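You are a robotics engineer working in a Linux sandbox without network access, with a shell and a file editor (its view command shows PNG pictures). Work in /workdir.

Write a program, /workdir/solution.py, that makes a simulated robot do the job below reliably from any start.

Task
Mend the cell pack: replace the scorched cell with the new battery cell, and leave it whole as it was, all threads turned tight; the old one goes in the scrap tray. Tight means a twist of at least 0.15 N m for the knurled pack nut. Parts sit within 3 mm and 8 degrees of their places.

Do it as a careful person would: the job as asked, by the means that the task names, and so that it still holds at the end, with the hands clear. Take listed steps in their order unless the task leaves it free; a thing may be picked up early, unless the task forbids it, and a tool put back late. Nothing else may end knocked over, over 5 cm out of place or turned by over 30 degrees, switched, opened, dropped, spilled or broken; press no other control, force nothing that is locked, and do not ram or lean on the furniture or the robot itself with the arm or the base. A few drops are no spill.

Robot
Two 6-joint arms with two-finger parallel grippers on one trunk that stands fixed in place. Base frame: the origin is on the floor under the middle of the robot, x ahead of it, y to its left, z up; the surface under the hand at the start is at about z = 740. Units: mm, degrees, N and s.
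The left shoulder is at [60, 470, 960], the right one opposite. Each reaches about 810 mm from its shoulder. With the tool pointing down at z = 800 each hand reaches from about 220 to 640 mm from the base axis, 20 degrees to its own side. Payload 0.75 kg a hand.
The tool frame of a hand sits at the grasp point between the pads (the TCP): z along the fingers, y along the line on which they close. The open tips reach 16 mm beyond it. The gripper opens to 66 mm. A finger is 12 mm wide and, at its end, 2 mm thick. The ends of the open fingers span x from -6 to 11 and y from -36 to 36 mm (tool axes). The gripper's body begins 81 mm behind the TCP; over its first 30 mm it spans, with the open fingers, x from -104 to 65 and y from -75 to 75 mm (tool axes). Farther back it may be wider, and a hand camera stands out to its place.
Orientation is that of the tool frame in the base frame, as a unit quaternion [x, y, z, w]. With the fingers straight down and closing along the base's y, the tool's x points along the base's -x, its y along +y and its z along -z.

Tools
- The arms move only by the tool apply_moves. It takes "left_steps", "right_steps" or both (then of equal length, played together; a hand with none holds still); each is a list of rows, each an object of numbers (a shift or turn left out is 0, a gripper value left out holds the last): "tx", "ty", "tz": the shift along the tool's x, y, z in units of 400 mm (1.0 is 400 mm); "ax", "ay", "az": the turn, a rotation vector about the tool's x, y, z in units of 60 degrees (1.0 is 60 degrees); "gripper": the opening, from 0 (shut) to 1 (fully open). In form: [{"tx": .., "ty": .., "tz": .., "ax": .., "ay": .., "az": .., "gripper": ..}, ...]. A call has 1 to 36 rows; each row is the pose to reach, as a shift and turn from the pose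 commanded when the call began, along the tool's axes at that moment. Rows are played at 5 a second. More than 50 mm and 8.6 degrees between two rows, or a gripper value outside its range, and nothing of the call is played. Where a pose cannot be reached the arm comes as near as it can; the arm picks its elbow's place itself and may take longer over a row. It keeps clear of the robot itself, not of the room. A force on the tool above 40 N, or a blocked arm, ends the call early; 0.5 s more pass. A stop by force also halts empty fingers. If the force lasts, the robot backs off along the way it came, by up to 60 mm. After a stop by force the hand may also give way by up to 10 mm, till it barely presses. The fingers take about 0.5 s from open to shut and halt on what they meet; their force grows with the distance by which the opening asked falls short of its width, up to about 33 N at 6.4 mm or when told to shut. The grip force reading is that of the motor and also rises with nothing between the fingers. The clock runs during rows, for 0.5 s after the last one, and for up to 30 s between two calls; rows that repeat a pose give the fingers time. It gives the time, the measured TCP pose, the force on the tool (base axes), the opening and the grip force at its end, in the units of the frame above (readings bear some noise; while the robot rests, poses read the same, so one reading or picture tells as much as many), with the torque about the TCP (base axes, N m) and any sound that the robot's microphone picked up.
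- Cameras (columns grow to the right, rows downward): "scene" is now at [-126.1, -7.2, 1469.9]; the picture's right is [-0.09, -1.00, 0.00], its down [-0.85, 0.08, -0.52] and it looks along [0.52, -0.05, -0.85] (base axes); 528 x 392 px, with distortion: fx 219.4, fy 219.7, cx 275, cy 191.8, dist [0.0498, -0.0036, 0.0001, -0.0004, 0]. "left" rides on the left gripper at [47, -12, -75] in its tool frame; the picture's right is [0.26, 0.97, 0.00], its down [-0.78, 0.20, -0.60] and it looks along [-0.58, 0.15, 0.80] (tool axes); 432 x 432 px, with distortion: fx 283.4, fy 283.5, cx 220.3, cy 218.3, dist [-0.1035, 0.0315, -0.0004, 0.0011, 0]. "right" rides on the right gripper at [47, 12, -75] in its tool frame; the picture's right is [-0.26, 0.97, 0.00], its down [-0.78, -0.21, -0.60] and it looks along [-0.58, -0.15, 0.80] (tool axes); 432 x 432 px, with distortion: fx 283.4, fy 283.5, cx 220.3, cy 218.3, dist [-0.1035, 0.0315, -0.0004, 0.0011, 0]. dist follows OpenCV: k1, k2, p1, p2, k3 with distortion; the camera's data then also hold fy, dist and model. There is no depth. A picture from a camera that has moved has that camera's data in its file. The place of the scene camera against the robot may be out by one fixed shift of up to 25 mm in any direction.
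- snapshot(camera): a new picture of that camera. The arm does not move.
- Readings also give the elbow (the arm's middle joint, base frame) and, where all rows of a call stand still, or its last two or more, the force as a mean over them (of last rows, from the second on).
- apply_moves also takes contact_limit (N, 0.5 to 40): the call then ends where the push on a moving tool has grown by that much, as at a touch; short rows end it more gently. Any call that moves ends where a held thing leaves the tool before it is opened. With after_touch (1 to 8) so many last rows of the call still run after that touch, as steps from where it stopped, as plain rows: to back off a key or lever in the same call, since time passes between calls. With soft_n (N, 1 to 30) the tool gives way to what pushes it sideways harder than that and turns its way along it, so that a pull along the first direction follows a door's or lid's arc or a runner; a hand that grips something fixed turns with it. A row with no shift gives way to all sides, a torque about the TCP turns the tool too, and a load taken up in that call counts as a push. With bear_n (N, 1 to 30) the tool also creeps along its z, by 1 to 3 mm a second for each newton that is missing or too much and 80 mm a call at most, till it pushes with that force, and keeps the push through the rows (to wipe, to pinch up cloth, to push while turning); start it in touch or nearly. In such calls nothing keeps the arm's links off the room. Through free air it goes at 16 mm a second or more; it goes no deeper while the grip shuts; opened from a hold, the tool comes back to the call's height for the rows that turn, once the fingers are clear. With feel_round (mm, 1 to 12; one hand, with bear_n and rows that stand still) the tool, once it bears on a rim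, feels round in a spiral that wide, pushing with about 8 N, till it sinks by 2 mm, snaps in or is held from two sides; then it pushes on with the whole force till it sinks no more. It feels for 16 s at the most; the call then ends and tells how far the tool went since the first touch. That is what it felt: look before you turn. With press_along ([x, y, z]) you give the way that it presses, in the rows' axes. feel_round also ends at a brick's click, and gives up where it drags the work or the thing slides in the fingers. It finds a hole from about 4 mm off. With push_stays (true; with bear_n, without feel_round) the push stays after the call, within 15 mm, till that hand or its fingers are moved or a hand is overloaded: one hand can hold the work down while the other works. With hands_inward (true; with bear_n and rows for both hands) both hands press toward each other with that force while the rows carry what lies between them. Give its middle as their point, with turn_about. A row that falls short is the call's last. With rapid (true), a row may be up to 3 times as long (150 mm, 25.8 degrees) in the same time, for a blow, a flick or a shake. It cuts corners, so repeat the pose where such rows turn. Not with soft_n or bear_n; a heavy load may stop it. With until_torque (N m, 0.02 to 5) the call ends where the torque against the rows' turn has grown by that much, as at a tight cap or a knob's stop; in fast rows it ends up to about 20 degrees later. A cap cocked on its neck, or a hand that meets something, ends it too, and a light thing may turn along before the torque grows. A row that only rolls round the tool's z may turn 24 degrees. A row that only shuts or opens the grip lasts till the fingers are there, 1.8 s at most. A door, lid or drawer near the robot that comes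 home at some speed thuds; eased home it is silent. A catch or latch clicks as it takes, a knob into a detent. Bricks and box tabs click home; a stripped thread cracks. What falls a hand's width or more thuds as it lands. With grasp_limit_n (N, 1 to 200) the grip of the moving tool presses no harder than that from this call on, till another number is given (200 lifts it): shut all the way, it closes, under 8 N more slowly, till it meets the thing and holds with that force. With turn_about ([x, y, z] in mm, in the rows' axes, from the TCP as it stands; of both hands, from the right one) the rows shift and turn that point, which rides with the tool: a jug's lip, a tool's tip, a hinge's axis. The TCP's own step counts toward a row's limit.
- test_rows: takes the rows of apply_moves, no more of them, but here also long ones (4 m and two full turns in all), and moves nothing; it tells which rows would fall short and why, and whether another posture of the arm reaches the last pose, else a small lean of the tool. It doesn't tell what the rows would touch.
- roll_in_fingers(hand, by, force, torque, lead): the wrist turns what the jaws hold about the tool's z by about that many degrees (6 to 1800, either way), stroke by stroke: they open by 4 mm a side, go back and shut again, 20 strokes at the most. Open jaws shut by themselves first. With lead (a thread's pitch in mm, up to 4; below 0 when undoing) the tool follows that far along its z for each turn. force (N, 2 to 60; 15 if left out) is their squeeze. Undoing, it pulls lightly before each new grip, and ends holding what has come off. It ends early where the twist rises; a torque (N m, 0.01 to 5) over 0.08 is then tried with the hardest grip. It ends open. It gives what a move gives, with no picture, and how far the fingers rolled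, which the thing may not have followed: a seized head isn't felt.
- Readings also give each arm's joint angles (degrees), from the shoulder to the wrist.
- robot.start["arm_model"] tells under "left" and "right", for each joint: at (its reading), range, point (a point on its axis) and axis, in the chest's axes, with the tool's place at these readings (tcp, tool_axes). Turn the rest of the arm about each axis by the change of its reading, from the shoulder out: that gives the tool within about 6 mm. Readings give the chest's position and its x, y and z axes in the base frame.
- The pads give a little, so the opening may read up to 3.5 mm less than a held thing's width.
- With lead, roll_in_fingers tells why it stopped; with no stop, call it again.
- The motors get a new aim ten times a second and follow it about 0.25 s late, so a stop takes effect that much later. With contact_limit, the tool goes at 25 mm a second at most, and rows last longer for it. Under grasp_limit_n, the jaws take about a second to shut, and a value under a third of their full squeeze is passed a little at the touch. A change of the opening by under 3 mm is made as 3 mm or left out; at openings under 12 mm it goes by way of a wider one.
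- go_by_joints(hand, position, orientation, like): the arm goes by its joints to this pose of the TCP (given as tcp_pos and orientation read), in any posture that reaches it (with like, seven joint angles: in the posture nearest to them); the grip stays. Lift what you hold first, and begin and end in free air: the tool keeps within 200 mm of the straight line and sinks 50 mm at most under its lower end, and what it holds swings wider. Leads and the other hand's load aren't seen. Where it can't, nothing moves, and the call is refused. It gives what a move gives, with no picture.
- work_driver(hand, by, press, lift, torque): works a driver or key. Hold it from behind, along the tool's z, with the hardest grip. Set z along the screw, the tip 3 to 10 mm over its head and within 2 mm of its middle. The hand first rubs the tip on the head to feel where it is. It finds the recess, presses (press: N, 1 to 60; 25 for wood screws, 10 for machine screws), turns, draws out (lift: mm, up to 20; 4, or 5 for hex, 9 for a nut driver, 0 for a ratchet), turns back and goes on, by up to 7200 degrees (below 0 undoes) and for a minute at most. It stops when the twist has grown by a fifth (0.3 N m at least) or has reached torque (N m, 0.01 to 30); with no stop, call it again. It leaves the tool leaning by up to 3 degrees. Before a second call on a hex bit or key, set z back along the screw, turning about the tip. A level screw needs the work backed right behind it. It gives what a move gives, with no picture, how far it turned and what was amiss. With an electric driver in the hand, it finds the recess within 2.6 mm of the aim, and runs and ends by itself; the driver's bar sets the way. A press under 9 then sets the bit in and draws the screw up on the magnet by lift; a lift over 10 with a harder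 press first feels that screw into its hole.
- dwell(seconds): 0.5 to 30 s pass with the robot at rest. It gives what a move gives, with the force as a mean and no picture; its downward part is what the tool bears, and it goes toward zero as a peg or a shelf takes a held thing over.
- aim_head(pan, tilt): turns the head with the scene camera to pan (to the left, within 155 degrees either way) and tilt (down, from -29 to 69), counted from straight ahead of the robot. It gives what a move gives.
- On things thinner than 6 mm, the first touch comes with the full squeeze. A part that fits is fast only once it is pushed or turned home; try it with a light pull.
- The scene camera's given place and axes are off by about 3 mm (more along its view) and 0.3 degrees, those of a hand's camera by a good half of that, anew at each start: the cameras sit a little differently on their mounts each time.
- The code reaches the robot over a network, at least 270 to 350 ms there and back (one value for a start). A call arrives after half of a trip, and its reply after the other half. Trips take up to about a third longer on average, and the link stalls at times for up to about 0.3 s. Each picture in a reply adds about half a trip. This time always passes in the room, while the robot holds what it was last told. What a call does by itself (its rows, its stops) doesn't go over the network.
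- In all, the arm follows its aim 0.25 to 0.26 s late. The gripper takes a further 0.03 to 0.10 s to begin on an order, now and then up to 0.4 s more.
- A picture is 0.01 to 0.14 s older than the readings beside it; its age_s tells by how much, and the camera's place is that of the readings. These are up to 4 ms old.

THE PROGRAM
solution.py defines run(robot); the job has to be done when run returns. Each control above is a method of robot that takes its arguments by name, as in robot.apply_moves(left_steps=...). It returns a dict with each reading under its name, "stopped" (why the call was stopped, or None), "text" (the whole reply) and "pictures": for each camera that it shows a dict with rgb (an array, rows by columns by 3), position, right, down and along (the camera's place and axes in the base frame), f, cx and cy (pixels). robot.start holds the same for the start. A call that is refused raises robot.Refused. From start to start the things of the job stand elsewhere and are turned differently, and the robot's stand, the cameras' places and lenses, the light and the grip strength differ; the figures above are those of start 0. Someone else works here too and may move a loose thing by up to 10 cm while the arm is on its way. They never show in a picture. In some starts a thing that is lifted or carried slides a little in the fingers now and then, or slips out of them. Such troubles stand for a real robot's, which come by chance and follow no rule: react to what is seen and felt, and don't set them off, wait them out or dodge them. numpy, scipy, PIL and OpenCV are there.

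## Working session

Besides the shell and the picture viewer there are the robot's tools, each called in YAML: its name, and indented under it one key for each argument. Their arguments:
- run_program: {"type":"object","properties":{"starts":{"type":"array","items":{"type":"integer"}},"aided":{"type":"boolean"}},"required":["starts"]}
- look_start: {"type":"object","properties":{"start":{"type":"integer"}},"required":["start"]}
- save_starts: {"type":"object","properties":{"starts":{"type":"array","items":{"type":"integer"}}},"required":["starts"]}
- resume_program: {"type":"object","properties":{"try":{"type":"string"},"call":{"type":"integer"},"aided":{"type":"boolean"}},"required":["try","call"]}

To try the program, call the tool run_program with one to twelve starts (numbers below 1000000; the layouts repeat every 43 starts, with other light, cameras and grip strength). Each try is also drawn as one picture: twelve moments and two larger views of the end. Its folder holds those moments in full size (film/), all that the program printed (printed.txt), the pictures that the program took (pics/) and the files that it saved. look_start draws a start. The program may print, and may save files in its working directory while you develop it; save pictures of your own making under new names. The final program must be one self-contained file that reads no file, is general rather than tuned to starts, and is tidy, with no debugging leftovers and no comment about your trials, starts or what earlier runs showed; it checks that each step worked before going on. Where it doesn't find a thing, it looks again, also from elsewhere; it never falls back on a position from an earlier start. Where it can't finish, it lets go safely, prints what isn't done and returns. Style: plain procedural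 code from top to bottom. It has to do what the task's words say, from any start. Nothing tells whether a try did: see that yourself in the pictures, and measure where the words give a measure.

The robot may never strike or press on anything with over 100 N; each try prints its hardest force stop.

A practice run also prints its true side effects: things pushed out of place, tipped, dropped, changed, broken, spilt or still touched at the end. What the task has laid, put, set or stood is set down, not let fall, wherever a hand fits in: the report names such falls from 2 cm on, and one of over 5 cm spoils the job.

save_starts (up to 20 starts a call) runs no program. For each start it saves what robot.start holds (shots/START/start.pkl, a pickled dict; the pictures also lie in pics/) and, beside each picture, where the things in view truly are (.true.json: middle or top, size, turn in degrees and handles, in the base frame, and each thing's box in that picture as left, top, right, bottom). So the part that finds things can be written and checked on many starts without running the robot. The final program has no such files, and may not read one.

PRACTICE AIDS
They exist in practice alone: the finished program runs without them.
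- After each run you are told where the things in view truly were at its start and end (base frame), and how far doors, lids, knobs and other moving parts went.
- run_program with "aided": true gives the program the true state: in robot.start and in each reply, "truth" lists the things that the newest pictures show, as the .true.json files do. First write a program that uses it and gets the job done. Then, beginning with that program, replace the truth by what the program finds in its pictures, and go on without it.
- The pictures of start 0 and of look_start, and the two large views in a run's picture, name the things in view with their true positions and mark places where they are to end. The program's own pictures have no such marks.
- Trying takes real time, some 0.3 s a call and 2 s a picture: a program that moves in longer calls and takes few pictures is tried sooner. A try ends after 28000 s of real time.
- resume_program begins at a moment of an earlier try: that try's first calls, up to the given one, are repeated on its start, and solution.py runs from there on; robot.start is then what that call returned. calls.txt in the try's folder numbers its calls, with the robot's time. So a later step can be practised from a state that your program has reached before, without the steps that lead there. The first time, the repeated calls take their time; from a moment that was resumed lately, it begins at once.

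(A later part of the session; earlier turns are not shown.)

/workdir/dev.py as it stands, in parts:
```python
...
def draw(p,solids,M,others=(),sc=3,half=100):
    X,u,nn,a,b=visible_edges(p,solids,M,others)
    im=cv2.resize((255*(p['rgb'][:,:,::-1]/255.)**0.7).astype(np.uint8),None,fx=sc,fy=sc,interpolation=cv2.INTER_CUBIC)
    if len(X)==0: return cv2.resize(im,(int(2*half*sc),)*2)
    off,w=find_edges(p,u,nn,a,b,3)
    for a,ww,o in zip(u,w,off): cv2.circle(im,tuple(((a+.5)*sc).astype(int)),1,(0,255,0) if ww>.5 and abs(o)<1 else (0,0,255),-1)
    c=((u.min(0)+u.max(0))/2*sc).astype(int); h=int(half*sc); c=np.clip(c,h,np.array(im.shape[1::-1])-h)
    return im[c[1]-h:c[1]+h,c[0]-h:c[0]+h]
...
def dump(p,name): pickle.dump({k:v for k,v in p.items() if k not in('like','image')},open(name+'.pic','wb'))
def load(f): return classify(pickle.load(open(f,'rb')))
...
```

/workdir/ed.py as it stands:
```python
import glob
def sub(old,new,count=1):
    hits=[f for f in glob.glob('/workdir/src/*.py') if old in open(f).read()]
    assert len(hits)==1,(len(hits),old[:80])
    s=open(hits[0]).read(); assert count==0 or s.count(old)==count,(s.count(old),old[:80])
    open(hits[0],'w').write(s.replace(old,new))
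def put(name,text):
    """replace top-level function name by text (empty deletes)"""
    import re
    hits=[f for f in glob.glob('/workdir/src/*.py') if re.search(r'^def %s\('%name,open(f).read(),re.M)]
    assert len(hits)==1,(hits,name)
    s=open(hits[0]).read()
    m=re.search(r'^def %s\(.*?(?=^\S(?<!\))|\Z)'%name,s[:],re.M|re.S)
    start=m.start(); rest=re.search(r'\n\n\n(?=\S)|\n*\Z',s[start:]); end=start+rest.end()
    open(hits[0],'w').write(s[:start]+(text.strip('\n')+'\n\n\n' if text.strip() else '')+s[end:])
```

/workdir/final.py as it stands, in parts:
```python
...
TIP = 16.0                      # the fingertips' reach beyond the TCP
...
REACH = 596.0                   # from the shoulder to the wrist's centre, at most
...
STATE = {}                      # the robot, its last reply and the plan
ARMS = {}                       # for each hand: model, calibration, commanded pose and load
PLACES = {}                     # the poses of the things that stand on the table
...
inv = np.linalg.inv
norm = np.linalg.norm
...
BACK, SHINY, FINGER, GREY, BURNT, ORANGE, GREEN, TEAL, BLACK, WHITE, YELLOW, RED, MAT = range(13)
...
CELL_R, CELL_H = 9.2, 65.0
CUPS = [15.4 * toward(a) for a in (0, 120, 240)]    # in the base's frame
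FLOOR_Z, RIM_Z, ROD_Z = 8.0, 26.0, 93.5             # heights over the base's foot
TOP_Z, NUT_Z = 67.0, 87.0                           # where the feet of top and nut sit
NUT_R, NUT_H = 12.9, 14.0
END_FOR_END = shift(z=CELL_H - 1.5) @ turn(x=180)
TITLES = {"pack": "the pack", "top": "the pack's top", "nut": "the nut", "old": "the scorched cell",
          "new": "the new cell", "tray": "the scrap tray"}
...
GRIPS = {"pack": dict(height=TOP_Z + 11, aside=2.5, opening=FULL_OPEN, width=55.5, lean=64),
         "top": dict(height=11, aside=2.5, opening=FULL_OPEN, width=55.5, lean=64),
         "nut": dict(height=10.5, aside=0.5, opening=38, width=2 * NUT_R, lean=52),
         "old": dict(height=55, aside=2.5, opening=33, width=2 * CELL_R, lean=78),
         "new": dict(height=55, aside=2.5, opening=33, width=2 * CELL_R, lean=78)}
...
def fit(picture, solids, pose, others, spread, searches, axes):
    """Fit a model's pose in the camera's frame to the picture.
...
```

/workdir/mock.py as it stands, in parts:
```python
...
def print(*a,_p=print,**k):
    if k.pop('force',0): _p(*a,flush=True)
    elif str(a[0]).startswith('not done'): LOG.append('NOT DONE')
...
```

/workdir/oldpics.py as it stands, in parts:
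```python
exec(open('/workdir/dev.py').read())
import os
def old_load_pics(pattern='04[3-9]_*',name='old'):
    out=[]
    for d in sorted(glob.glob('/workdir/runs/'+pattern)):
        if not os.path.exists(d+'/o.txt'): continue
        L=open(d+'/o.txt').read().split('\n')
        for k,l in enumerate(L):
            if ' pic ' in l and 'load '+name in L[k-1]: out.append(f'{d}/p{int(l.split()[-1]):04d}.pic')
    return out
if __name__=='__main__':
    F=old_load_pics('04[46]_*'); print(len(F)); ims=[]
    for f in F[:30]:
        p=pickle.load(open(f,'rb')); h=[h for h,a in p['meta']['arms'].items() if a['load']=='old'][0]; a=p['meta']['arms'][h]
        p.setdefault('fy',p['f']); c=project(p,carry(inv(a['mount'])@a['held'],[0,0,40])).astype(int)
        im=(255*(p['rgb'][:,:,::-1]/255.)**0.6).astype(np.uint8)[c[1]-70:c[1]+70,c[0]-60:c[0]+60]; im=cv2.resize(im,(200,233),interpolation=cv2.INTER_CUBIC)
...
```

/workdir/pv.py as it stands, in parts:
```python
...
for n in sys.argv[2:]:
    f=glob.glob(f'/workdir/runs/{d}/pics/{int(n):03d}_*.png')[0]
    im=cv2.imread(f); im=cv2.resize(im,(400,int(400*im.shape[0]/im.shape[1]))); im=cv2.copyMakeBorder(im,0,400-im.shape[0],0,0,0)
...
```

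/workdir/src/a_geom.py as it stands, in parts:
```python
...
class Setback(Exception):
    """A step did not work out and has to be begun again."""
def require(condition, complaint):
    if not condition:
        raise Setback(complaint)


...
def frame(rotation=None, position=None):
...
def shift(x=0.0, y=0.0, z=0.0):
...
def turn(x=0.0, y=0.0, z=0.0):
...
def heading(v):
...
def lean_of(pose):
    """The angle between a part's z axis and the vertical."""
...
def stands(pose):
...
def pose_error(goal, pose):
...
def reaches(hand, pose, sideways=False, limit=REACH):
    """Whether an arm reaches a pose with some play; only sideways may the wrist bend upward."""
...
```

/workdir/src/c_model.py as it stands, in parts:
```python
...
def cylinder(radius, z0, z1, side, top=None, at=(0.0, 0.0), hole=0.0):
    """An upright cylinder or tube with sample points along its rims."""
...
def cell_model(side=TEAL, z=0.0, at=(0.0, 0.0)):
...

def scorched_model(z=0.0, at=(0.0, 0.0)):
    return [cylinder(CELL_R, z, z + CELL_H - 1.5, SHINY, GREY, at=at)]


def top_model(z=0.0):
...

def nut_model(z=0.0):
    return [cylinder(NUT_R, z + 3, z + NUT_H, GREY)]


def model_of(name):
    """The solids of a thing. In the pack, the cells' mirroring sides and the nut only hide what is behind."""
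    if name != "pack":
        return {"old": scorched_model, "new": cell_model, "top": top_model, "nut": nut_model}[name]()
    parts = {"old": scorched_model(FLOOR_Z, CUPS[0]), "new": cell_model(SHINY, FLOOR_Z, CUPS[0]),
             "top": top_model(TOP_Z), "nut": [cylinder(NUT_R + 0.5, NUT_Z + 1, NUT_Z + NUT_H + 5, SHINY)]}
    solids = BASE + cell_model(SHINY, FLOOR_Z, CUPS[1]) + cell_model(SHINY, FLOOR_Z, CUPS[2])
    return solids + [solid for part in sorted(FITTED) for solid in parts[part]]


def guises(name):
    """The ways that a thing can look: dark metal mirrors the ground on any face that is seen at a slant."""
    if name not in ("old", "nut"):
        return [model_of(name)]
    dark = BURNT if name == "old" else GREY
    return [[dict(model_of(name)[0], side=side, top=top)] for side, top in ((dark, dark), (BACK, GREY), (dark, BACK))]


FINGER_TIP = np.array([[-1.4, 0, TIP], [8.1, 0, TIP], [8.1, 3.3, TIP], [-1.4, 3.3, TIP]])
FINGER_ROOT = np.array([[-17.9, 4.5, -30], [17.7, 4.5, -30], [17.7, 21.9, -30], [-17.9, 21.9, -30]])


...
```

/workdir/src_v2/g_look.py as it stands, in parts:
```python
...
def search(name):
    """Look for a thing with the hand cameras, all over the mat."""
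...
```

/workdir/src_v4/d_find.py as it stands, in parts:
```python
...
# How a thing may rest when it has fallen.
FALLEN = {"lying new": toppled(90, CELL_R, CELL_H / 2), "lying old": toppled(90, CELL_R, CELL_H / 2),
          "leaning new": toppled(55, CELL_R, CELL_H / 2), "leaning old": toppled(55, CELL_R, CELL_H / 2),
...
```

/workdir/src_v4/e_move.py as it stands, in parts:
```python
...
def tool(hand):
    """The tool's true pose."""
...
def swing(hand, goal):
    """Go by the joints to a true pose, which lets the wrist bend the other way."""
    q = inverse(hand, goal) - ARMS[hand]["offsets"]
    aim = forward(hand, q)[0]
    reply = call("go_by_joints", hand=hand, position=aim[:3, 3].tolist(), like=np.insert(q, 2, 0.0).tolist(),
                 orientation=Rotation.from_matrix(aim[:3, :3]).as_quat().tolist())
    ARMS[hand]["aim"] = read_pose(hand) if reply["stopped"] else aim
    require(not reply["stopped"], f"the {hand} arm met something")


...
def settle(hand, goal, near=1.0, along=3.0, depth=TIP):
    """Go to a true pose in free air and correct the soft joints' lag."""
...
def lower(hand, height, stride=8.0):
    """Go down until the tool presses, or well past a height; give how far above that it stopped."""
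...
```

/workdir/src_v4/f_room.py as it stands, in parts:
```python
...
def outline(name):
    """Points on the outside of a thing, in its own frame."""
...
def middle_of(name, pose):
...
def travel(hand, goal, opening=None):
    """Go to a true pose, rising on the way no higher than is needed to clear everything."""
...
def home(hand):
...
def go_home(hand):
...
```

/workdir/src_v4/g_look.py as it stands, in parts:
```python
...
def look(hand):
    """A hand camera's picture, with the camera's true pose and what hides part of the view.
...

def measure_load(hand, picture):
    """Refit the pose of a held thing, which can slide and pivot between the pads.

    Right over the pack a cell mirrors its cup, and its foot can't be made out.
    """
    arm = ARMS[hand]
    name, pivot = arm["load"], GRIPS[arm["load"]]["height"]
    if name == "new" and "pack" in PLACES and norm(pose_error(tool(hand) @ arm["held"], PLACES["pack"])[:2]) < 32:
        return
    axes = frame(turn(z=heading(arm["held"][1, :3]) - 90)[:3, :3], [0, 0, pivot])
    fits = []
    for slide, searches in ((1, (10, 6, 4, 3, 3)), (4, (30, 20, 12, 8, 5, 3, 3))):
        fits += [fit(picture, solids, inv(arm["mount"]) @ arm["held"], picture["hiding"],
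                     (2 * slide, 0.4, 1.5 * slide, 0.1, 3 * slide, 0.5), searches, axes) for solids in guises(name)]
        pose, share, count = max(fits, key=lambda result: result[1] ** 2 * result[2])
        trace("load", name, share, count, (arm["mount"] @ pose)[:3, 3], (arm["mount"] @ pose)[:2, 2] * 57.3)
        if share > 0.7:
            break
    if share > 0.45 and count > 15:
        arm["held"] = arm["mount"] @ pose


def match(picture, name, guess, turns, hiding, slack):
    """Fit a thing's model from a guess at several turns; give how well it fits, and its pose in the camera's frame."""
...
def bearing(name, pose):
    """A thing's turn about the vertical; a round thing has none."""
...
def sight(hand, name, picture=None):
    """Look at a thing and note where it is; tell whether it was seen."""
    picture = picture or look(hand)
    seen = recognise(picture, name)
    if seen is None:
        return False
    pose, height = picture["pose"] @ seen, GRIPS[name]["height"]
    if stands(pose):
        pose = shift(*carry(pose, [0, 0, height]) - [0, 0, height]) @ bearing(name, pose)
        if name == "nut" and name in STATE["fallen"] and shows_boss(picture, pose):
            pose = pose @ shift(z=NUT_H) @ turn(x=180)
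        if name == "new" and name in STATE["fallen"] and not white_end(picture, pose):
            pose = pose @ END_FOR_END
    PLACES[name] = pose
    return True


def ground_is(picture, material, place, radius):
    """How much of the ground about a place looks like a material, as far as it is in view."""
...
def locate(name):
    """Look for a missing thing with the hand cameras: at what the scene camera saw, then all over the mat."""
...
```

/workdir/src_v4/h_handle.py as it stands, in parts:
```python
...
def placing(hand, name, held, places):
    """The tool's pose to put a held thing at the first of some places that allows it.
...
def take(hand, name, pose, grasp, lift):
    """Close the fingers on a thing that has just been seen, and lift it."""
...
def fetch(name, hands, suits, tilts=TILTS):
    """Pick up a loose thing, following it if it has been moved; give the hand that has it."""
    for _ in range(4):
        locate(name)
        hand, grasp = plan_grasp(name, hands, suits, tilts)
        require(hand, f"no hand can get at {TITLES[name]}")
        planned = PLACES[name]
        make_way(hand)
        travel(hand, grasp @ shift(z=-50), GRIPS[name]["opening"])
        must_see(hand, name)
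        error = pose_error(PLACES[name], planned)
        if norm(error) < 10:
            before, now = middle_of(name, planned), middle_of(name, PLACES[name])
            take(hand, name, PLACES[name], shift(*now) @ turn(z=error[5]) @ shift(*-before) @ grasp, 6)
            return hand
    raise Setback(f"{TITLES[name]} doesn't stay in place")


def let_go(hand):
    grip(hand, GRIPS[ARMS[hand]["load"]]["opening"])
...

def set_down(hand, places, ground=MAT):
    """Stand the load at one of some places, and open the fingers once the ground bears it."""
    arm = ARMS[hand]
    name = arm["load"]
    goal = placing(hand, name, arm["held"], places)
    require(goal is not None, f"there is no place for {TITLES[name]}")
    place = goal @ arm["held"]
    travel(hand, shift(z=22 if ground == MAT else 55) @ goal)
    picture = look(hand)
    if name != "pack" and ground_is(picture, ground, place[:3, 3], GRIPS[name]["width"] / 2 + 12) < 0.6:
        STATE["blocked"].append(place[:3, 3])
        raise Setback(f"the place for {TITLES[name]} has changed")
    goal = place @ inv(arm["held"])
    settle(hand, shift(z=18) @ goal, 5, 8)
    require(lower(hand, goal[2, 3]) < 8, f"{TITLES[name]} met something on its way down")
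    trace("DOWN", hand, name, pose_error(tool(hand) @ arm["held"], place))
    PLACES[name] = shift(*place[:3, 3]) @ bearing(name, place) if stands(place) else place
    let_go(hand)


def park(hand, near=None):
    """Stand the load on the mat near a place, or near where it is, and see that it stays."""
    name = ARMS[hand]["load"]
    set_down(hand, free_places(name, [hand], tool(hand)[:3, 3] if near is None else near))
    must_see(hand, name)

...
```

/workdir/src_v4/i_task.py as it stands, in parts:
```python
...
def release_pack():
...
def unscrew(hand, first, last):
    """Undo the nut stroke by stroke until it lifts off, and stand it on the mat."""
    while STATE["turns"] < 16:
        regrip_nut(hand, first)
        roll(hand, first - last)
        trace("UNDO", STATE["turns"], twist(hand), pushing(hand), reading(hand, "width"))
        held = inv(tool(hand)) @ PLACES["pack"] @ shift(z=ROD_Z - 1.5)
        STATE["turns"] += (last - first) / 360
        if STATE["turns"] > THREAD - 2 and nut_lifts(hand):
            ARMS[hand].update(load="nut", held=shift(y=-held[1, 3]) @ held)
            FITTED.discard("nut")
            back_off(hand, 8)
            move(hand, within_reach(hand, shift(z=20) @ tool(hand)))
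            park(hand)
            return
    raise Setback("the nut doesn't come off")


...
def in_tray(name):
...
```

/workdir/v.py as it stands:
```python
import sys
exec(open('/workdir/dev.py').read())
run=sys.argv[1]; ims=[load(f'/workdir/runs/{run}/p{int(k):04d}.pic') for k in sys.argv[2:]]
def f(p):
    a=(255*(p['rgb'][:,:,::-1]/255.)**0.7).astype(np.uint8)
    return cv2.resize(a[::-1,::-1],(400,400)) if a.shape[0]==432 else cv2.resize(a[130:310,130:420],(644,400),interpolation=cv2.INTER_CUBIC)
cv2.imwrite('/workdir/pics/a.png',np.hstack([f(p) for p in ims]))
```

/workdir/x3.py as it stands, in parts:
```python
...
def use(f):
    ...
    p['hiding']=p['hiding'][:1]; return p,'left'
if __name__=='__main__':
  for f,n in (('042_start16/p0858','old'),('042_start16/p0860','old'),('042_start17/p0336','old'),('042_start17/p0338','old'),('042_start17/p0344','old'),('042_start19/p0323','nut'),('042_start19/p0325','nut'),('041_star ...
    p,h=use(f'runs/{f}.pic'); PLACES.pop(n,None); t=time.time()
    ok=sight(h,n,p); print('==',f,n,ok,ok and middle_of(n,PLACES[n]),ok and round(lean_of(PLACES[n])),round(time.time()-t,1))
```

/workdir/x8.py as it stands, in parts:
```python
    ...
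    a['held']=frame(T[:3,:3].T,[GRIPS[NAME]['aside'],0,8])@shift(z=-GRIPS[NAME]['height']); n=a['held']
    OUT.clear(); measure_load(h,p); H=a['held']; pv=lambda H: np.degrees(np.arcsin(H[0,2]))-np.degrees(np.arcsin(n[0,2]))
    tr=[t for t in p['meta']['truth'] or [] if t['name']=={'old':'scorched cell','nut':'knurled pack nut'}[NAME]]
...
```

```bash
cd /workdir && python3 x8.py nut "04[46]_*" "guises=lambda n:[[dict(model_of(n)[0],side=DARK,top=DARK)]]" | cut -c1-100; python3 v.py 046_start61 700 720 728 783 797 841; python3 - <<'E'
import cv2; print(cv2.imread('/workdir/pics/a.png').shape)
E
```

```text
44_26/p0183 1.00  38 piv   0.2 (was   0.5) z 0.7 (0.8) true tilt 0 dz -1.2
44_26/p0428 0.97  38 piv  -0.0 (was  -0.2) z 0.3 (0.3) true tilt 1 dz -0.3
44_27/p0200 1.00  40 piv   0.1 (was   0.2) z -2.7 (-2.6) true tilt 1 dz -1.2
44_27/p0479 0.80  33 piv  -1.6 (was  -1.3) z 0.7 (0.7) true tilt 1 dz -0.2
44_29/p0209 1.00  40 piv   0.2 (was  -0.4) z 0.1 (0.2) true tilt 1 dz -0.2
44_29/p0545 0.88  35 piv   0.3 (was   0.7) z 2.0 (2.3) true tilt 0 dz 0.2
44_29/p0610 0.85  35 piv   1.5 (was   4.9) z -1.9 (-2.3) true tilt 2 dz -0.6
44_30/p0206 0.95  39 piv   0.3 (was   0.1) z -1.7 (-1.8) true tilt 1 dz -1.7
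44_30/p0446 0.95  39 piv  -0.9 (was  -1.7) z 4.1 (4.4) true tilt 3 dz 0.3
44_32/p0180 1.00  39 piv   0.9 (was   1.4) z 0.5 (0.5) true tilt 2 dz -0.8
44_32/p0418 0.84  32 piv  -0.1 (was  -0.4) z -2.0 (-2.0) true tilt 0 dz -0.2
44_33/p0222 0.95  39 piv   0.7 (was   0.9) z -0.1 (-0.3) true tilt 1 dz -1.0
44_33/p0458 0.97  39 piv   0.1 (was   0.1) z 1.8 (1.9) true tilt 0 dz -0.1
44_34/p0217 1.00  39 piv  -0.4 (was  -0.4) z -1.5 (-1.5) true tilt 1 dz -1.9
44_34/p0494 0.95  39 piv   0.3 (was  -0.4) z -0.8 (-0.7) true tilt 1 dz -0.4
44_35/p0179 1.00  39 piv   0.5 (was   1.0) z 0.5 (0.5) true tilt 1 dz -1.1
46_36/p0213 1.00  40 piv  -0.4 (was  -0.4) z 1.0 (1.1)
46_36/p0452 1.00  40 piv   0.7 (was   0.8) z -1.4 (-1.5)
46_37/p0165 1.00  39 piv   0.1 (was   0.7) z 2.1 (2.2)
46_37/p0422 1.00  39 piv   0.3 (was   0.2) z 0.7 (0.8)
46_38/p0189 1.00  40 piv   1.0 (was   1.1) z -1.4 (-1.4)
46_38/p0444 0.97  39 piv  -0.3 (was  -0.7) z -1.0 (-0.9)
46_39/p0234 1.00  38 piv  -0.6 (was  -0.5) z -1.9 (-2.0)
46_39/p0474 1.00  39 piv  -0.3 (was  -1.2) z -0.8 (-1.1)
46_45/p0234 1.00  37 piv  -0.1 (was  -0.0) z 0.2 (0.3)
46_45/p0457 1.00  38 piv   0.1 (was   0.1) z 0.4 (0.5)
46_48/p0192 1.00  39 piv  -0.1 (was  -0.2) z -1.3 (-1.2)
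46_48/p0415 0.97  39 piv  -1.0 (was  -1.3) z 4.5 (4.7)
46_51/p0221 1.00  42 piv  -0.3 (was  -0.4) z -0.2 (-0.2)
46_51/p0487 1.00  41 piv  -0.0 (was  -0.6) z 0.6 (0.7)
46_54/p0251 0.95  38 piv   0.0 (was   0.1) z 0.1 (-0.1)
46_54/p0508 0.82  31 piv  -0.2 (was   0.0) z -2.5 (-2.5)
46_57/p0200 1.00  39 piv   0.6 (was   0.6) z -0.7 (-0.7)
46_57/p0527 0.92  35 piv  -0.3 (was  -0.4) z -1.5 (-1.6)
46_61/p0218 1.00  39 piv  -1.1 (was  -0.9) z -0.5 (-0.5)
46_61/p0516 0.97  37 piv   1.1 (was  -0.0) z 0.8 (0.5)
46_67/p0249 1.00  38 piv  -0.1 (was  -0.1) z -0.7 (-0.7)
46_67/p0508 0.88  35 piv   0.2 (was   0.2) z -0.1 (-0.0)
46_72/p0209 0.59  24 piv   2.0 (was   0.1) z -1.1 (0.7)
46_72/p0532 0.98  40 piv   0.6 (was   0.9) z -0.5 (-0.7)
46_72/p0581 0.97  39 piv   0.4 (was  -0.1) z 2.2 (2.2)
(400, 2400, 3)
```

View /workdir/pics/a.png

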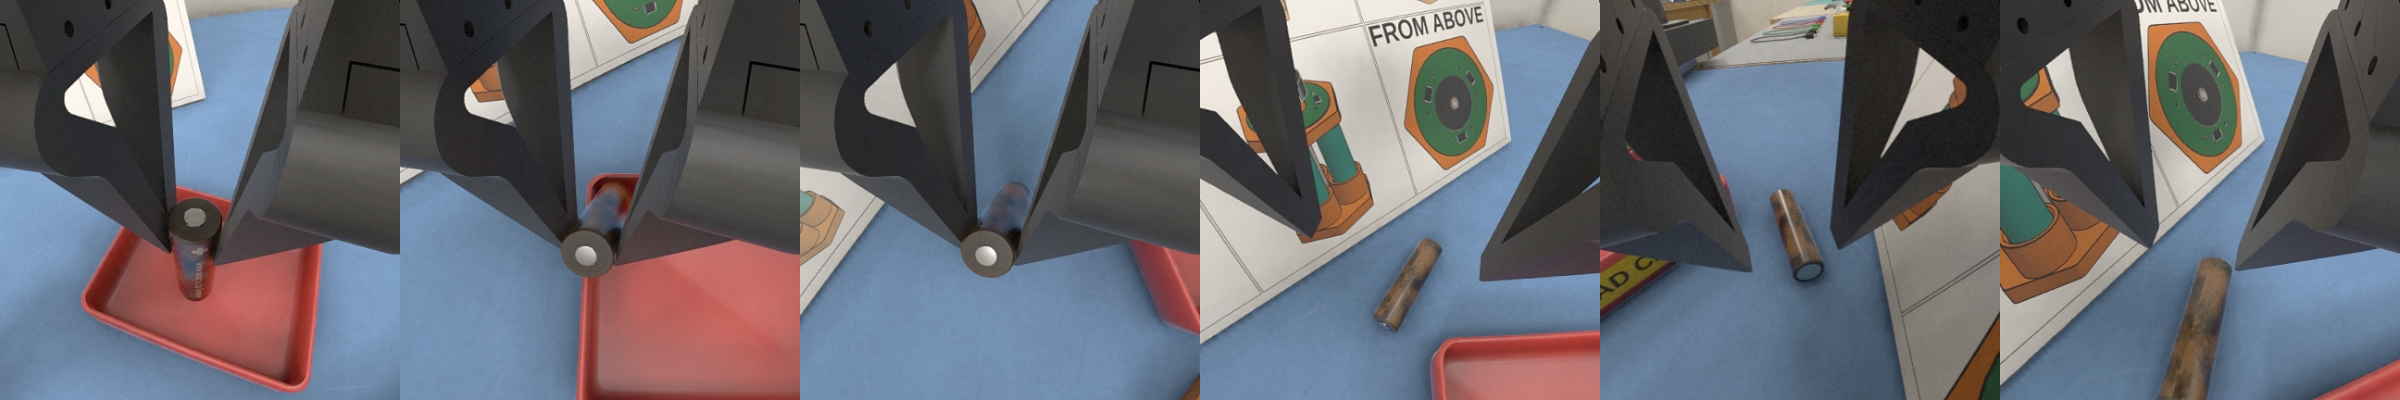

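```bash
cd /workdir && cat > x9.py <<'E'
exec(open('x3.py').read().replace("if __name__=='__main__':","if 0:"))
ims=[]
for f in ('046_start61/p0783','046_start61/p0797','046_start61/p0841'):
    p,h=use(f'runs/{f}.pic')
    for mat in (BURNT,DARK):
        S=[dict(model_of('old')[0],side=mat,top=mat)]
        g=shift(463.5,4.5,740)@turn(z=115)@FALLEN['lying old']
        pose,share,count=fit(p,S,inv(p['pose'])@g,p['hiding'],(30,30,.18,.06,.06,20),(16,10,6,4,3,3),frame(g[:3,:3].T,[0,0,55]))
        print(f,mat,share,count,middle_of('old',p['pose']@pose),heading((p['pose']@pose)[:3,2]))
        ims.append(draw(p,S,pose,p['hiding'],2,100))
cv2.imwrite('pics/a.png',np.vstack([np.hstack(ims[0::2]),np.hstack(ims[1::2])]))
E
python3 x9.py
```

```text
046_start61/p0783 5 0.5289256198347108 64 [463.21   5.51 749.07] 114.78266234632788
046_start61/p0783 4 0.5702479338842975 69 [463.26   5.73 749.09] 114.71562737888401
046_start61/p0797 5 0.5327868852459017 65 [463.47   4.46 749.05] 113.66474306964903
046_start61/p0797 4 0.5206611570247934 63 [463.55   5.14 749.1 ] 113.52827552333119
046_start61/p0841 5 0.3917525773195876 38 [461.45   5.53 749.11] 115.690995885838
046_start61/p0841 4 0.3402061855670103 33 [461.49   5.55 749.12] 115.8335426527171
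```

View /workdir/pics/a.png

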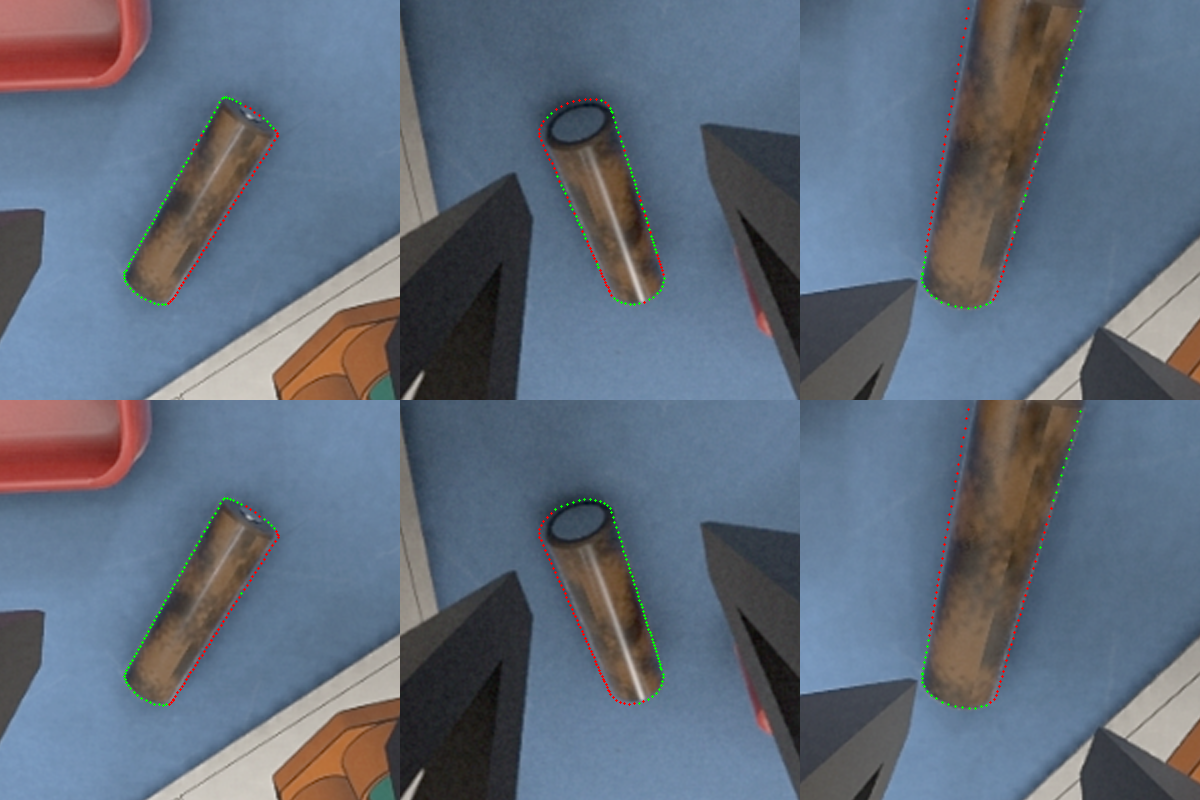

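```bash
cd /workdir && cat > x10.py <<'E'
exec(open('x3.py').read().replace("if __name__=='__main__':","if 0:"))
import os
def trace(*a): pass
def seen_pics(name,pattern='04[0-9]_*'):
    out=[]
    for d in sorted(glob.glob('/workdir/runs/'+pattern)):
        if not os.path.exists(d+'/o.txt'): continue
        last=None
        for l in open(d+'/o.txt'):
            if ' pic ' in l: last=f'{d}/p{int(l.split()[-1]):04d}.pic'
            if f' fit {name} ' in l and last and last not in out and os.path.exists(last): out.append(last)
    return out
if __name__=='__main__':
  F=seen_pics('old'); print(len(F)); R={}
  for f in F:
    try: p,h=use(f)
    except Exception as e: continue
    STATE['fallen']=set()
    if not sight(h,'old',p): continue
    g=PLACES['old']; kind='stand' if stands(g) else 'lie' if abs(lean_of(g)-90)<12 else 'other'
    if kind=='other': continue
    if kind=='lie': g=shift(*middle_of('old',g)[:2],740+4*in_tray('old'))@turn(z=heading(g[:3,2]))@FALLEN['lying old']
    for mat in (BURNT,DARK):
      for L in (63.5,):
        row=[]
        for r in (8.4,8.6,8.8,9.0,9.2):
            S=[cylinder(r,0,L,mat)]
            row.append(fit(p,S,inv(p['pose'])@g,p['hiding'],(30,30,.18,.06,.06,20),(16,10,6,4,3,3),frame(g[:3,:3].T,[0,0,55]))[1])
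        R.setdefault((kind,mat,L),[]).append(row)
  for k,v in R.items(): print(k,len(v),np.mean(v,0),np.percentile(v,10,axis=0))
E
time python3 x10.py
```

```text
127
('stand', 5, 63.5) 78 [0.46 0.54 0.61 0.62 0.62] [0.15 0.3  0.35 0.42 0.42]
('stand', 4, 63.5) 78 [0.5  0.62 0.71 0.71 0.71] [0.18 0.36 0.53 0.52 0.48]
('lie', 5, 63.5) 30 [0.9  0.91 0.84 0.65 0.48] [0.77 0.81 0.69 0.48 0.39]
('lie', 4, 63.5) 30 [0.88 0.84 0.74 0.59 0.53] [0.82 0.74 0.63 0.5  0.43]
real	2m14.938s
user	2m2.229s
sys	0m12.528s
```

```bash
cd /workdir && cat > x11.py <<'E'
exec(open('x10.py').read().replace("if __name__=='__main__':\n  F","if 0:\n  F"))
if not os.path.exists('/tmp/oldset.pkl'):
  D=[]
  for f in seen_pics('old'):
    p,h=use(f); STATE['fallen']=set()
    if not sight(h,'old',p): continue
    g=PLACES['old']; kind='stand' if stands(g) else 'lie' if abs(lean_of(g)-90)<12 else 'other'
    if kind=='other': continue
    if kind=='lie': g=shift(*middle_of('old',g)[:2],740+4*in_tray('old'))@turn(z=heading(g[:3,2]))@FALLEN['lying old']
    D.append((f,kind+'_tray'*int(in_tray('old')),g))
  pickle.dump(D,open('/tmp/oldset.pkl','wb'))
D=pickle.load(open('/tmp/oldset.pkl','rb')); R={}
for f,kind,g in D:
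    p,h=use(f)
    for mat in (DARK,):
        row=[]
        for S in ([cylinder(8.7,0,63.5,mat)],[cylinder(8.7,0,64.5,mat)],[cylinder(8.55,0,62,mat),cylinder(9.1,62,63.5,mat)],[cylinder(8.4,0,40,mat),cylinder(8.8,40,63.5,mat)],[cylinder(8.6,0,58,mat),cylinder(8.9,58,63.5,mat)]):
            row.append(fit(p,S,inv(p['pose'])@g,p['hiding'],(30,30,.18,.06,.06,20),(16,10,6,4,3,3),frame(g[:3,:3].T,[0,0,55]))[1])
        R.setdefault((kind,mat),[]).append(row)
        if row[0]<.52: print(f[14:-4],kind,np.array(row))
for k,v in R.items(): print(k,len(v),np.mean(v,0),np.percentile(v,10,axis=0))
E
time python3 x11.py
```

```text
042_start16/p0898 stand [0.38 0.41 0.33 0.4  0.34]
042_start16/p0954 stand [0.05 0.95 0.95 0.85 0.87]
042_start16/p0958 stand [0.34 0.4  0.32 0.36 0.31]
042_start16/p0974 stand [0.08 0.92 0.95 0.4  0.95]
042_start17/p0344 lie [0.22 0.2  0.23 0.21 0.21]
043_start19/p0343 stand [0.   0.   0.72 0.03 0.68]
044_start27/p0302 stand_tray [0.44 0.18 0.8  0.54 0.72]
044_start30/p0633 stand [0.52 0.61 0.7  0.67 0.62]
044_start33/p0669 stand [0.48 0.49 0.54 0.51 0.48]
044_start33/p0674 stand [0.39 0.43 0.54 0.53 0.48]
046_start61/p0370 stand [0.48 0.55 0.71 0.6  0.65]
('stand', 4) 57 [0.65 0.72 0.73 0.68 0.72] [0.44 0.53 0.55 0.5  0.55]
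('stand_tray', 4) 21 [0.72 0.71 0.78 0.72 0.77] [0.56 0.48 0.63 0.55 0.63]
('lie', 4) 29 [0.8  0.78 0.82 0.83 0.82] [0.69 0.65 0.73 0.78 0.68]
('lie_tray', 4) 1 [0.87 0.93 0.85 0.74 0.83] [0.87 0.93 0.85 0.74 0.83]
real	1m52.414s
user	1m42.337s
sys	0m10.080s
```

```bash
cd /workdir && grep -h -A1 "out of reach" runs/0*/o.txt | grep -v "^--" | sed -E 's/hand out of reach, approached as far as the arm can//; s/  */ /g; s/ \(1 is at the shoulder\)//' | cut -c1-170 | head -50; grep -l "out of reach" runs/0*/o.txt | tr '\n' ' '
```

```text
140.7 # 22 apply_moves None ['left : row 1 (row 1: joint 6 at its end; short by 1.0 mm and 9.0 degrees)']
140.7 turn [ 0.26 -0.27 -1.54 -0.26 -0.05 27.86] [0.26, 0.09, -0.11] [3.4, -5.0, 8.2] [0.11, 0.0, 0.05] [0.5, 0.0, -0.4]
161.2 # 33 apply_moves None ['left : row 3 (row 3: joint 6 at its end; short by 1.0 mm and 11.0 degrees)']
161.2 turn [ 0.77 -0.41 -3.71 -0.4 0.61 28.05] [0.21, 0.12, -0.05] [3.0, -7.4, 6.0] [0.12, -0.01, 0.07] [0.5, 0.5, -0.5]
176.1 # 42 apply_moves None ['left : row 3 (row 3: joint 6 at its end; short by 2.0 mm and 11.0 degrees)']
176.1 turn [ 0.94 -0.19 -5.83 -0.64 1.18 28.62] [0.27, -0.09, -0.05] [3.0, -5.6, 4.2] [-0.07, -0.01, 0.03] [-0.6, -0.6, -0.5]
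193.5 # 53 apply_moves None ['left : row 3 (row 3: joint 6 at its end; short by 2.0 mm and 11.0 degrees)']
193.5 turn [ 0.77 -0.01 -7.48 -1.18 2.09 29.11] [-0.02, -0.18, -0.04] [0.8, -2.5, 3.1] [-0.14, 0.06, 0.02] [1.0, -0.5, -1.6]
208.3 # 62 apply_moves None ['left : row 3 (row 3: joint 6 at its end; short by 1.0 mm and 10.0 degrees)']
208.3 turn [ 0.45 0. -7.79 -1.01 2.75 29.48] [0.24, -0.06, -0.06] [3.8, -7.5, 3.9] [-0.05, 0.05, 0.04] [-1.0, 0.4, 1.1]
567.9 # 34 apply_moves None ['left : row 6 (row 6: joint 2 at its end; short by 9.0 mm and 3.0 degrees)']
567.9 fit 0.78 189 0.3 11 [-0.1 -0.05 -0.57 -0. 0.41 0. ] [343.49 2.43 834.07]
592.2 # 51 apply_moves None ['left : row 11 (row 11: joint 2 at its end; short by 3.0 mm and 2.0 degrees)', 'stops so far: 1, the hardest at 46 N']
592.2 up [ 22.67 -17.39 -3.87 4.55 21.78 14.67] 34.5
594.7 # 53 apply_moves stopped in row 3 (left hand): the force on the tool passed its limit at 53 N (the readings are from after the stop); the commanded pose is now the 
594.7 fit 0.08 16 0.14 5 [-1.56 -0.03 -0.7 0. 0.46 0. ] [345.92 2.45 845.11]
21.8 # 12 apply_moves None ['left : row 3 (row 3: the arm is stretched; short by 2.0 mm and 3.0 degrees)']
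467.5 # 319 apply_moves ["left : row 7 (row 7: the arm can't take that pose from this posture; short by 6.0 mm and 2.0 degrees)"]
467.5 clipped left [ 63.08 20.49 -9.33 -11.14 -16.47 3.75]
604.0 # 408 apply_moves ['left : row 5 (row 5: joint 5 at its end; short by 20.0 mm and 0.0 degrees)']
606.8 pic 410
535.0 SETBACK the new cell is out of reach
540.7 steer left [-0.65 0.01 10.69 0.06 0.47 -0.05] [-1.2, -0.5, -4.4] [-0.05 -1.21 0.1 ]
551.5 SETBACK the new cell is out of reach
556.4 steer left [-0.63 0.22 2.62 0.12 -0.3 0.03] [-3.1, 2.5, -2.7] [ 0.25 -1.01 0.19]
570.7 SETBACK the new cell is out of reach
575.8 steer left [-0.77 -0.07 3.02 0.12 -0.3 0.03] [-3.0, 3.4, -2.8] [ 0.28 -0.91 0.07]
589.9 SETBACK the new cell is out of reach
594.9 steer left [-0.04 0.5 6.6 -0.06 -0.47 -0.04] [-5.5, 5.3, -2.2] [ 0.03 -0.78 0.04]
609.1 SETBACK the new cell is out of reach
614.0 steer left [-1.37 -0.21 1.5 -0.12 -0.57 0.03] [-2.0, 1.6, -2.8] [ 0.21 -1.13 0.18]
628.5 SETBACK the new cell is out of reach
633.5 steer left [ 0.06 -0.05 3.8 -0.02 -0.36 0.04] [-3.7, 2.5, -3.3] [ 0.28 -1. 0.07]
973.0 # 647 apply_moves ['left : row 6 (row 6: joint 2 at its end; short by 16.0 mm and 4.0 degrees)']
973.0 clipped left [ -2.79 31.82 -43.99 8.33 4.57 1.69]
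974.4 # 648 apply_moves ['left : row 3 (row 3: joint 2 at its end; short by 7.0 mm and 2.0 degrees)']
974.4 clipped left [-11.33 52.54 -71.62 13.16 8.5 3.05]
1020.6 # 701 apply_moves ["left : row 8 (row 8: the arm would meet the robot's body; short by 14.0 mm and 5.0 degrees)"]
1020.6 clipped left [ -77.73 165.57 -138.69 -66.24 -34.36 -17.73]
1021.9 # 703 apply_moves ["left : row 1 (row 1: the arm would meet the robot's body; short by 4.0 mm and 0.0 degrees)"]
1021.9 clipped left [-14.38 15.69 -14.71 -3.13 -3.09 -2.86]
1022.9 # 704 apply_moves ["left : row 1 (row 1: the arm would meet the robot's body; short by 3.0 mm and 0.0 degrees)"]
1022.9 clipped left [-14.33 14.75 -10.05 -3.15 -2.99 -2.91]
1023.9 # 705 apply_moves ["left : row 1 (row 1: the arm would meet the robot's body; short by 3.0 mm and 0.0 degrees)"]
1023.9 clipped left [-14.82 15.08 -5.12 -3.06 -3.09 -3.07]
1024.9 # 706 apply_moves ["left : row 1 (row 1: the arm would meet the robot's body; short by 3.0 mm and 0.0 degrees)"]
1024.9 clipped left [-14.58 14.68 -0.51 -3.11 -3.09 -3.03]
1026.0 # 707 apply_moves ["left : row 1 (row 1: the arm would meet the robot's body; short by 3.0 mm and 0.0 degrees)"]
1026.0 clipped left [-14.6 14.59 4.26 -3. -2.92 -3.17]
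1027.2 # 708 apply_moves ["left : row 2 (row 2: the arm would meet the robot's body; short by 6.0 mm and 0.0 degrees)"]
runs/020_start1/o.txt runs/024_start1/o.txt runs/035_start10/o.txt runs/040_start3/o.txt runs/041_start16/o.txt runs/046_start39/o.txt runs/046_start61/o.txt 
```

```bash
cd /workdir && python3 - <<'E'
from ed import *
put('scorched_model','''
def scorched_model(side=SHINY, top=GREY):
    """The scorched cell, whose sleeve has shrunk."""
    return [cylinder(8.55, 0, CELL_H - 3, side, top), cylinder(9.1, CELL_H - 3, CELL_H - 1.5, side, top)]
''')
put('nut_model','''
def nut_model(side=GREY, top=GREY):
    return [cylinder(NUT_R, 3, NUT_H, side, top)]
''')
sub('''    parts = {"old": scorched_model(FLOOR_Z, CUPS[0]), "new": cell_model(SHINY, FLOOR_Z, CUPS[0]),
             "top": top_model(TOP_Z), "nut": [cylinder(NUT_R + 0.5, NUT_Z + 1, NUT_Z + NUT_H + 5, SHINY)]}''',
'''    parts = {"old": [cylinder(CELL_R, FLOOR_Z, FLOOR_Z + CELL_H - 1.5, SHINY, GREY, at=CUPS[0])],
             "new": cell_model(SHINY, FLOOR_Z, CUPS[0]),
             "top": top_model(TOP_Z),
             "nut": [cylinder(NUT_R + 0.5, NUT_Z + 1, NUT_Z + NUT_H + 5, SHINY)]}''')
put('guises','''
def guises(name):
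    """The ways that a thing can look; the first two show its whole outline.

    Dark metal mirrors the ground on any face that is seen at a slant.
    """
    if name not in ("old", "nut"):
        return [model_of(name)]
    model, own = (scorched_model, BURNT) if name == "old" else (nut_model, GREY)
    return [model(side, top) for side, top in ((own, own), (DARK, DARK), (BACK, GREY), (own, BACK))]
''')
put('measure_load','''
def measure_load(hand, picture):
    """Refit the pose of a held thing, which can slide and pivot between the pads.

    Right over the pack a cell mirrors its cup, and its foot can't be made out.
    """
    arm = ARMS[hand]
    name, fits = arm["load"], []
    if name == "new" and "pack" in PLACES and norm(pose_error(tool(hand) @ arm["held"], PLACES["pack"])[:2]) < 32:
        return
    axes = shift(z=GRIPS[name]["height"]) @ turn(z=heading(arm["held"][1, :3]) - 90)
    near, far = (10, 6, 4, 3, 3), (30, 20, 12, 8, 5, 3, 3)
    for slide, searches, pivots, enough in ((1, near, [0], 0.7), (4, far, [0], 0.45), (4, far, range(-90, 91, 20), 0.6)):
        for solids, pivot in product(guises(name)[:2], pivots):
            guess = inv(arm["mount"]) @ shift(z=TIP / 2) @ turn(y=pivot) @ shift(z=-TIP / 2) @ arm["held"]
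            fits.append(fit(picture, solids, guess, picture["hiding"],
                            (2 * slide, 0.4, 1.5 * slide, 0.1, 3 * slide, 0.5), searches, axes))
        pose, share, count = max(fits, key=lambda result: result[1] ** 2 * result[2])
        trace("load", name, share, count, (arm["mount"] @ pose)[:3, 3], (arm["mount"] @ pose)[:2, 2] * 57.3)
        if share > enough and count > 15:
            arm["held"] = arm["mount"] @ pose
            return
''')
sub('''            pose = pose @ END_FOR_END
    PLACES[name] = pose
''','''            pose = pose @ END_FOR_END
    elif name in ("old", "new") and pose[:3, 2] @ PLACES.get(name, pose)[:3, 2] < -0.8:
        pose = pose @ END_FOR_END
    PLACES[name] = pose
''')
sub('''        error = pose_error(PLACES[name], planned)
        if norm(error) < 10:
            before, now = middle_of(name, planned), middle_of(name, PLACES[name])
            take(hand, name, PLACES[name], shift(*now) @ turn(z=error[5]) @ shift(*-before) @ grasp, 6)
            return hand
''','''        before, now = middle_of(name, planned), middle_of(name, PLACES[name])
        axes = [pose[:3, 0 if name in ("pack", "top") else 2] for pose in (planned, PLACES[name])]
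        if norm(now - before) + np.degrees(norm(axes[1] - axes[0])) < tolerance:
            spin = turn(z=np.degrees(np.cross(*axes)[2]))
            take(hand, name, PLACES[name], shift(*now) @ spin @ shift(*-before) @ grasp, 6)
            return hand
''')
sub('''    for _ in range(4):
        locate(name)
        hand, grasp''','''    for tolerance in (12, 12, 18, 24):
        locate(name)
        hand, grasp''')
sub('''reply["stopped"] or re.search(rf"out of reach[^(]*\\b{len(rows)} \\(", reply["text"]))''','''reply["stopped"] or "out of reach" in reply["text"])''')
sub('import re\n','')
put('set_down','''
def set_down(hand, places, ground=MAT):
    """Stand the load at one of some places, and open the fingers once the ground bears it."""
    arm = ARMS[hand]
    name = arm["load"]
    for _ in range(3):
        planned = placing(hand, name, arm["held"], places)
        require(planned is not None, f"there is no place for {TITLES[name]}")
        place = planned @ arm["held"]
        travel(hand, shift(z=22 if ground == MAT else 55) @ planned)
        picture = look(hand)
        goal = place @ inv(arm["held"])
        if norm(pose_error(goal, planned)[3:]) < 8 and reaches(hand, goal, limit=REACH + 7):
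            break
    else:
        raise Setback(f"{TITLES[name]} doesn't sit still in the fingers")
    if name != "pack" and ground_is(picture, ground, place[:3, 3], GRIPS[name]["width"] / 2 + 12) < 0.6:
        STATE["blocked"].append(place[:3, 3])
        raise Setback(f"the place for {TITLES[name]} has changed")
    settle(hand, shift(z=18) @ goal, 5, 8)
    require(lower(hand, goal[2, 3]) < 8, f"{TITLES[name]} met something on its way down")
    trace("DOWN", hand, name, pose_error(tool(hand) @ arm["held"], place))
    PLACES[name] = shift(*place[:3, 3]) @ bearing(name, place) if stands(place) else place
    let_go(hand)
''')
sub('''                park(hand)
            go_home(hand)
    release_pack()''','''                park(hand)
            go_home(hand)
            swing(hand, home(hand))
    release_pack()''')
sub('''    """Go by the joints to a true pose, which lets the wrist bend the other way."""''','''    """Go by the joints to a true pose; this lets the wrist bend the other way, and sets the command anew."""''')
E
python3 build.py; python3 x8.py old "046_*" | cut -c1-100; for n in new top; do python3 - <<E
import subprocess
E
done; grep -h -E "load (new|top|pack)" runs/04[46]_*/o.txt | awk '{print $3,$4}' | sort | awk '{a[$1]=a[$1]" "$2} END{for(k in a) print k,a[k]}' | cut -c1-200
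```

```text
lines 2013 False
LONG 933 121 for slide, searches, pivots, enough in ((1, near, [0], 0.7), (4, far, [0], 0.45), (4, far, range(-90, 91, 20), 0.6)):
unused {'run'}
46_36/p0302 0.91  71 piv   1.0 (was  -5.5) z -1.5 (-0.1)
46_36/p0669 0.99  90 piv   1.2 (was   1.4) z -0.2 (5.7)
46_37/p0251 0.90  84 piv  -1.1 (was   0.4) z 9.6 (-1.2)
46_37/p0263 0.74  64 piv  -2.7 (was  -6.4) z 2.2 (6.2)
46_37/p0598 0.86  83 piv   1.1 (was   2.7) z 1.9 (5.7)
46_38/p0282 0.89  71 piv   1.0 (was   1.3) z -2.8 (2.2)
46_38/p0633 0.97  88 piv   0.9 (was   3.0) z 0.6 (4.0)
46_39/p0323 0.94  74 piv   0.3 (was   2.4) z -2.5 (-1.1)
46_39/p0646 0.97  88 piv   1.9 (was   7.2) z 0.8 (5.1)
46_39/p0659 0.49  38 piv   0.0 (was   1.3) z 0.0 (3.9)
46_39/p0775 0.71  79 piv  86.3 (was  90.2) z -55.8 (-55.5)
46_45/p0320 0.92  76 piv  -0.4 (was  -0.7) z 1.2 (1.4)
46_45/p0670 0.75  74 piv   1.1 (was  -1.2) z -0.2 (2.6)
46_48/p0275 0.86  78 piv   0.0 (was   1.6) z 2.1 (4.0)
46_48/p0579 0.94  81 piv   0.1 (was   6.0) z -1.7 (-1.5)
46_51/p0341 0.55  45 piv  -0.4 (was  -0.7) z 1.0 (0.7)
46_54/p0350 0.97  73 piv   0.8 (was   1.1) z -3.2 (-1.9)
46_57/p0296 0.96  76 piv   0.4 (was  -0.2) z -2.5 (-0.3)
46_61/p0352 0.99  79 piv   0.5 (was   1.3) z 0.5 (4.3)
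46_61/p0700 0.95  75 piv  -0.7 (was   8.9) z -2.0 (-2.0)
46_61/p0720 0.48  40 piv   0.0 (was   8.4) z 0.0 (-3.3)
46_61/p0728 0.63  52 piv  37.6 (was -20.2) z -16.8 (6.0)
46_67/p0337 0.72  59 piv   0.2 (was -12.4) z -0.5 (-0.6)
46_72/p0301 0.65  57 piv  -0.7 (was  10.2) z -0.2 (1.9)
new  0.51 0.53 0.6 0.62 0.62 0.63 0.63 0.63 0.63 0.63 0.63 0.64 0.64 0.65 0.66 0.66 0.68 0.68 0.68 0.68 0.69 0.7 0.7 0.7 0.7 0.71 0.72 0.72 0.72 0.72 0.75 0.76 0.76 0.76 0.79 0.82 0.82 0.84 0.84 0.86 
pack  0.87 0.89 0.91 0.91 0.93
top  0.84 0.85 0.86 0.87 0.87 0.88 0.88 0.88 0.89 0.89 0.89 0.9 0.9 0.9 0.9 0.9 0.9 0.9 0.9 0.91 0.91 0.91 0.91 0.91 0.92 0.92 0.92 0.92 0.92 0.92 0.92 0.92 0.93 0.93 0.93 0.93 0.93 0.93 0.93 0.93 0.9
```

```bash
cd /workdir && python3 - <<'E'
from ed import *
put('measure_load','''
def measure_load(hand, picture):
    """Refit the pose of a held thing, which can slide and pivot between the pads.

    Right over the pack a cell mirrors its cup, and its foot can't be made out.
    """
    arm = ARMS[hand]
    name, fits = arm["load"], []
    if name == "new" and "pack" in PLACES and norm(pose_error(tool(hand) @ arm["held"], PLACES["pack"])[:2]) < 32:
        return
    axes = shift(z=GRIPS[name]["height"]) @ turn(z=heading(arm["held"][1, :3]) - 90)
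    slid = [shift(z=z) for z in (0, 8)]
    pivoted = [shift(z=TIP / 2) @ turn(y=angle) @ shift(z=-TIP / 2) for angle in range(-96, 97, 12)]
    for changes, doubt, enough in ((slid[:1], 1, 0.8), (slid, 4, 0.45), (pivoted, 4, 0.55)):
        spread, searches = (2 * doubt, 0.4, 1.5 * doubt, 0.1, 3 * doubt, 0.5), (30, 20) * (doubt > 1) + (10, 6, 4, 3, 3)
        fits += [fit(picture, solids, inv(arm["mount"]) @ change @ arm["held"], picture["hiding"], spread, searches, axes)
                 for solids, change in product(guises(name)[:2], changes)]
        pose, share, count = max(fits, key=lambda result: result[1] ** 2 * result[2])
        trace("load", name, share, count, (arm["mount"] @ pose)[:3, 3], (arm["mount"] @ pose)[:2, 2] * 57.3)
        if share > enough and count > 15:
            arm["held"] = arm["mount"] @ pose
            return
''')
sub('''        fits += [fit(picture, solids, inv(arm["mount"]) @ change @ arm["held"], picture["hiding"], spread, searches, axes)
                 for solids, change in product(guises(name)[:2], changes)]
''','''        for solids, change in product(guises(name)[:2], changes):
            guess = inv(arm["mount"]) @ change @ arm["held"]
            fits.append(fit(picture, solids, guess, picture["hiding"], spread, searches, axes))
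''')
E
python3 build.py; python3 x8.py old "046_*" | grep -E "37/|39/|61/|51/"; for n in new nut; do python3 x8.py $n "04[46]_*" | python3 -c "
import sys,re
k=0
for l in sys.stdin:
    m=re.search(r'piv +(\S+) \(was +(\S+)\) z (\S+) \((\S+)\)',l); a=list(map(float,m.groups())); k+=1
    if abs(a[0]-a[1])>.8 or abs(a[2]-a[3])>.8: print(l.strip())
print(k)
"; done
```

```text
lines 2014 False
unused {'run'}
46_37/p0251 0.90  85 piv  -1.1 (was   0.4) z 9.6 (-1.2)
46_37/p0263 0.97  90 piv  -0.9 (was  -6.4) z 9.0 (6.2)
46_37/p0598 0.86  83 piv   1.1 (was   2.7) z 1.9 (5.7)
46_39/p0323 0.94  74 piv   0.3 (was   2.4) z -2.5 (-1.1)
46_39/p0646 0.97  88 piv   1.9 (was   7.2) z 0.8 (5.1)
46_39/p0659 0.46  47 piv   0.0 (was   1.3) z 0.0 (3.9)
46_39/p0775 0.77  81 piv  87.2 (was  90.2) z -55.7 (-55.5)
46_51/p0341 0.55  45 piv  -0.4 (was  -0.7) z 1.0 (0.7)
46_61/p0352 0.99  79 piv   0.5 (was   1.3) z 0.5 (4.3)
46_61/p0700 0.95  75 piv  -0.7 (was   8.9) z -2.0 (-2.0)
46_61/p0720 0.72  18 piv  29.5 (was   8.4) z -15.4 (-3.3)
46_61/p0728 0.65  20 piv -12.7 (was -20.2) z 8.9 (6.0)
0
44_29/p0610 0.85  35 piv   1.5 (was   4.9) z -1.9 (-2.3) true tilt 2 dz -0.6
46_39/p0474 1.00  39 piv  -0.3 (was  -1.2) z -0.8 (-1.1)
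46_61/p0516 0.97  37 piv   1.1 (was  -0.0) z 0.8 (0.5)
41Traceback (most recent call last):
  File "/workdir/x8.py", line 13, in <module>
    tr=[t for t in p['meta']['truth'] or [] if t['name']=={'old':'scorched cell','nut':'knurled pack nut'}[NAME]]
                                                          ~~~~~~~~~~~~~~~~~~~~~~~~~~~~~~~~~~~~~~~~~~~~~~~~^^^^^^
KeyError: 'new'
```

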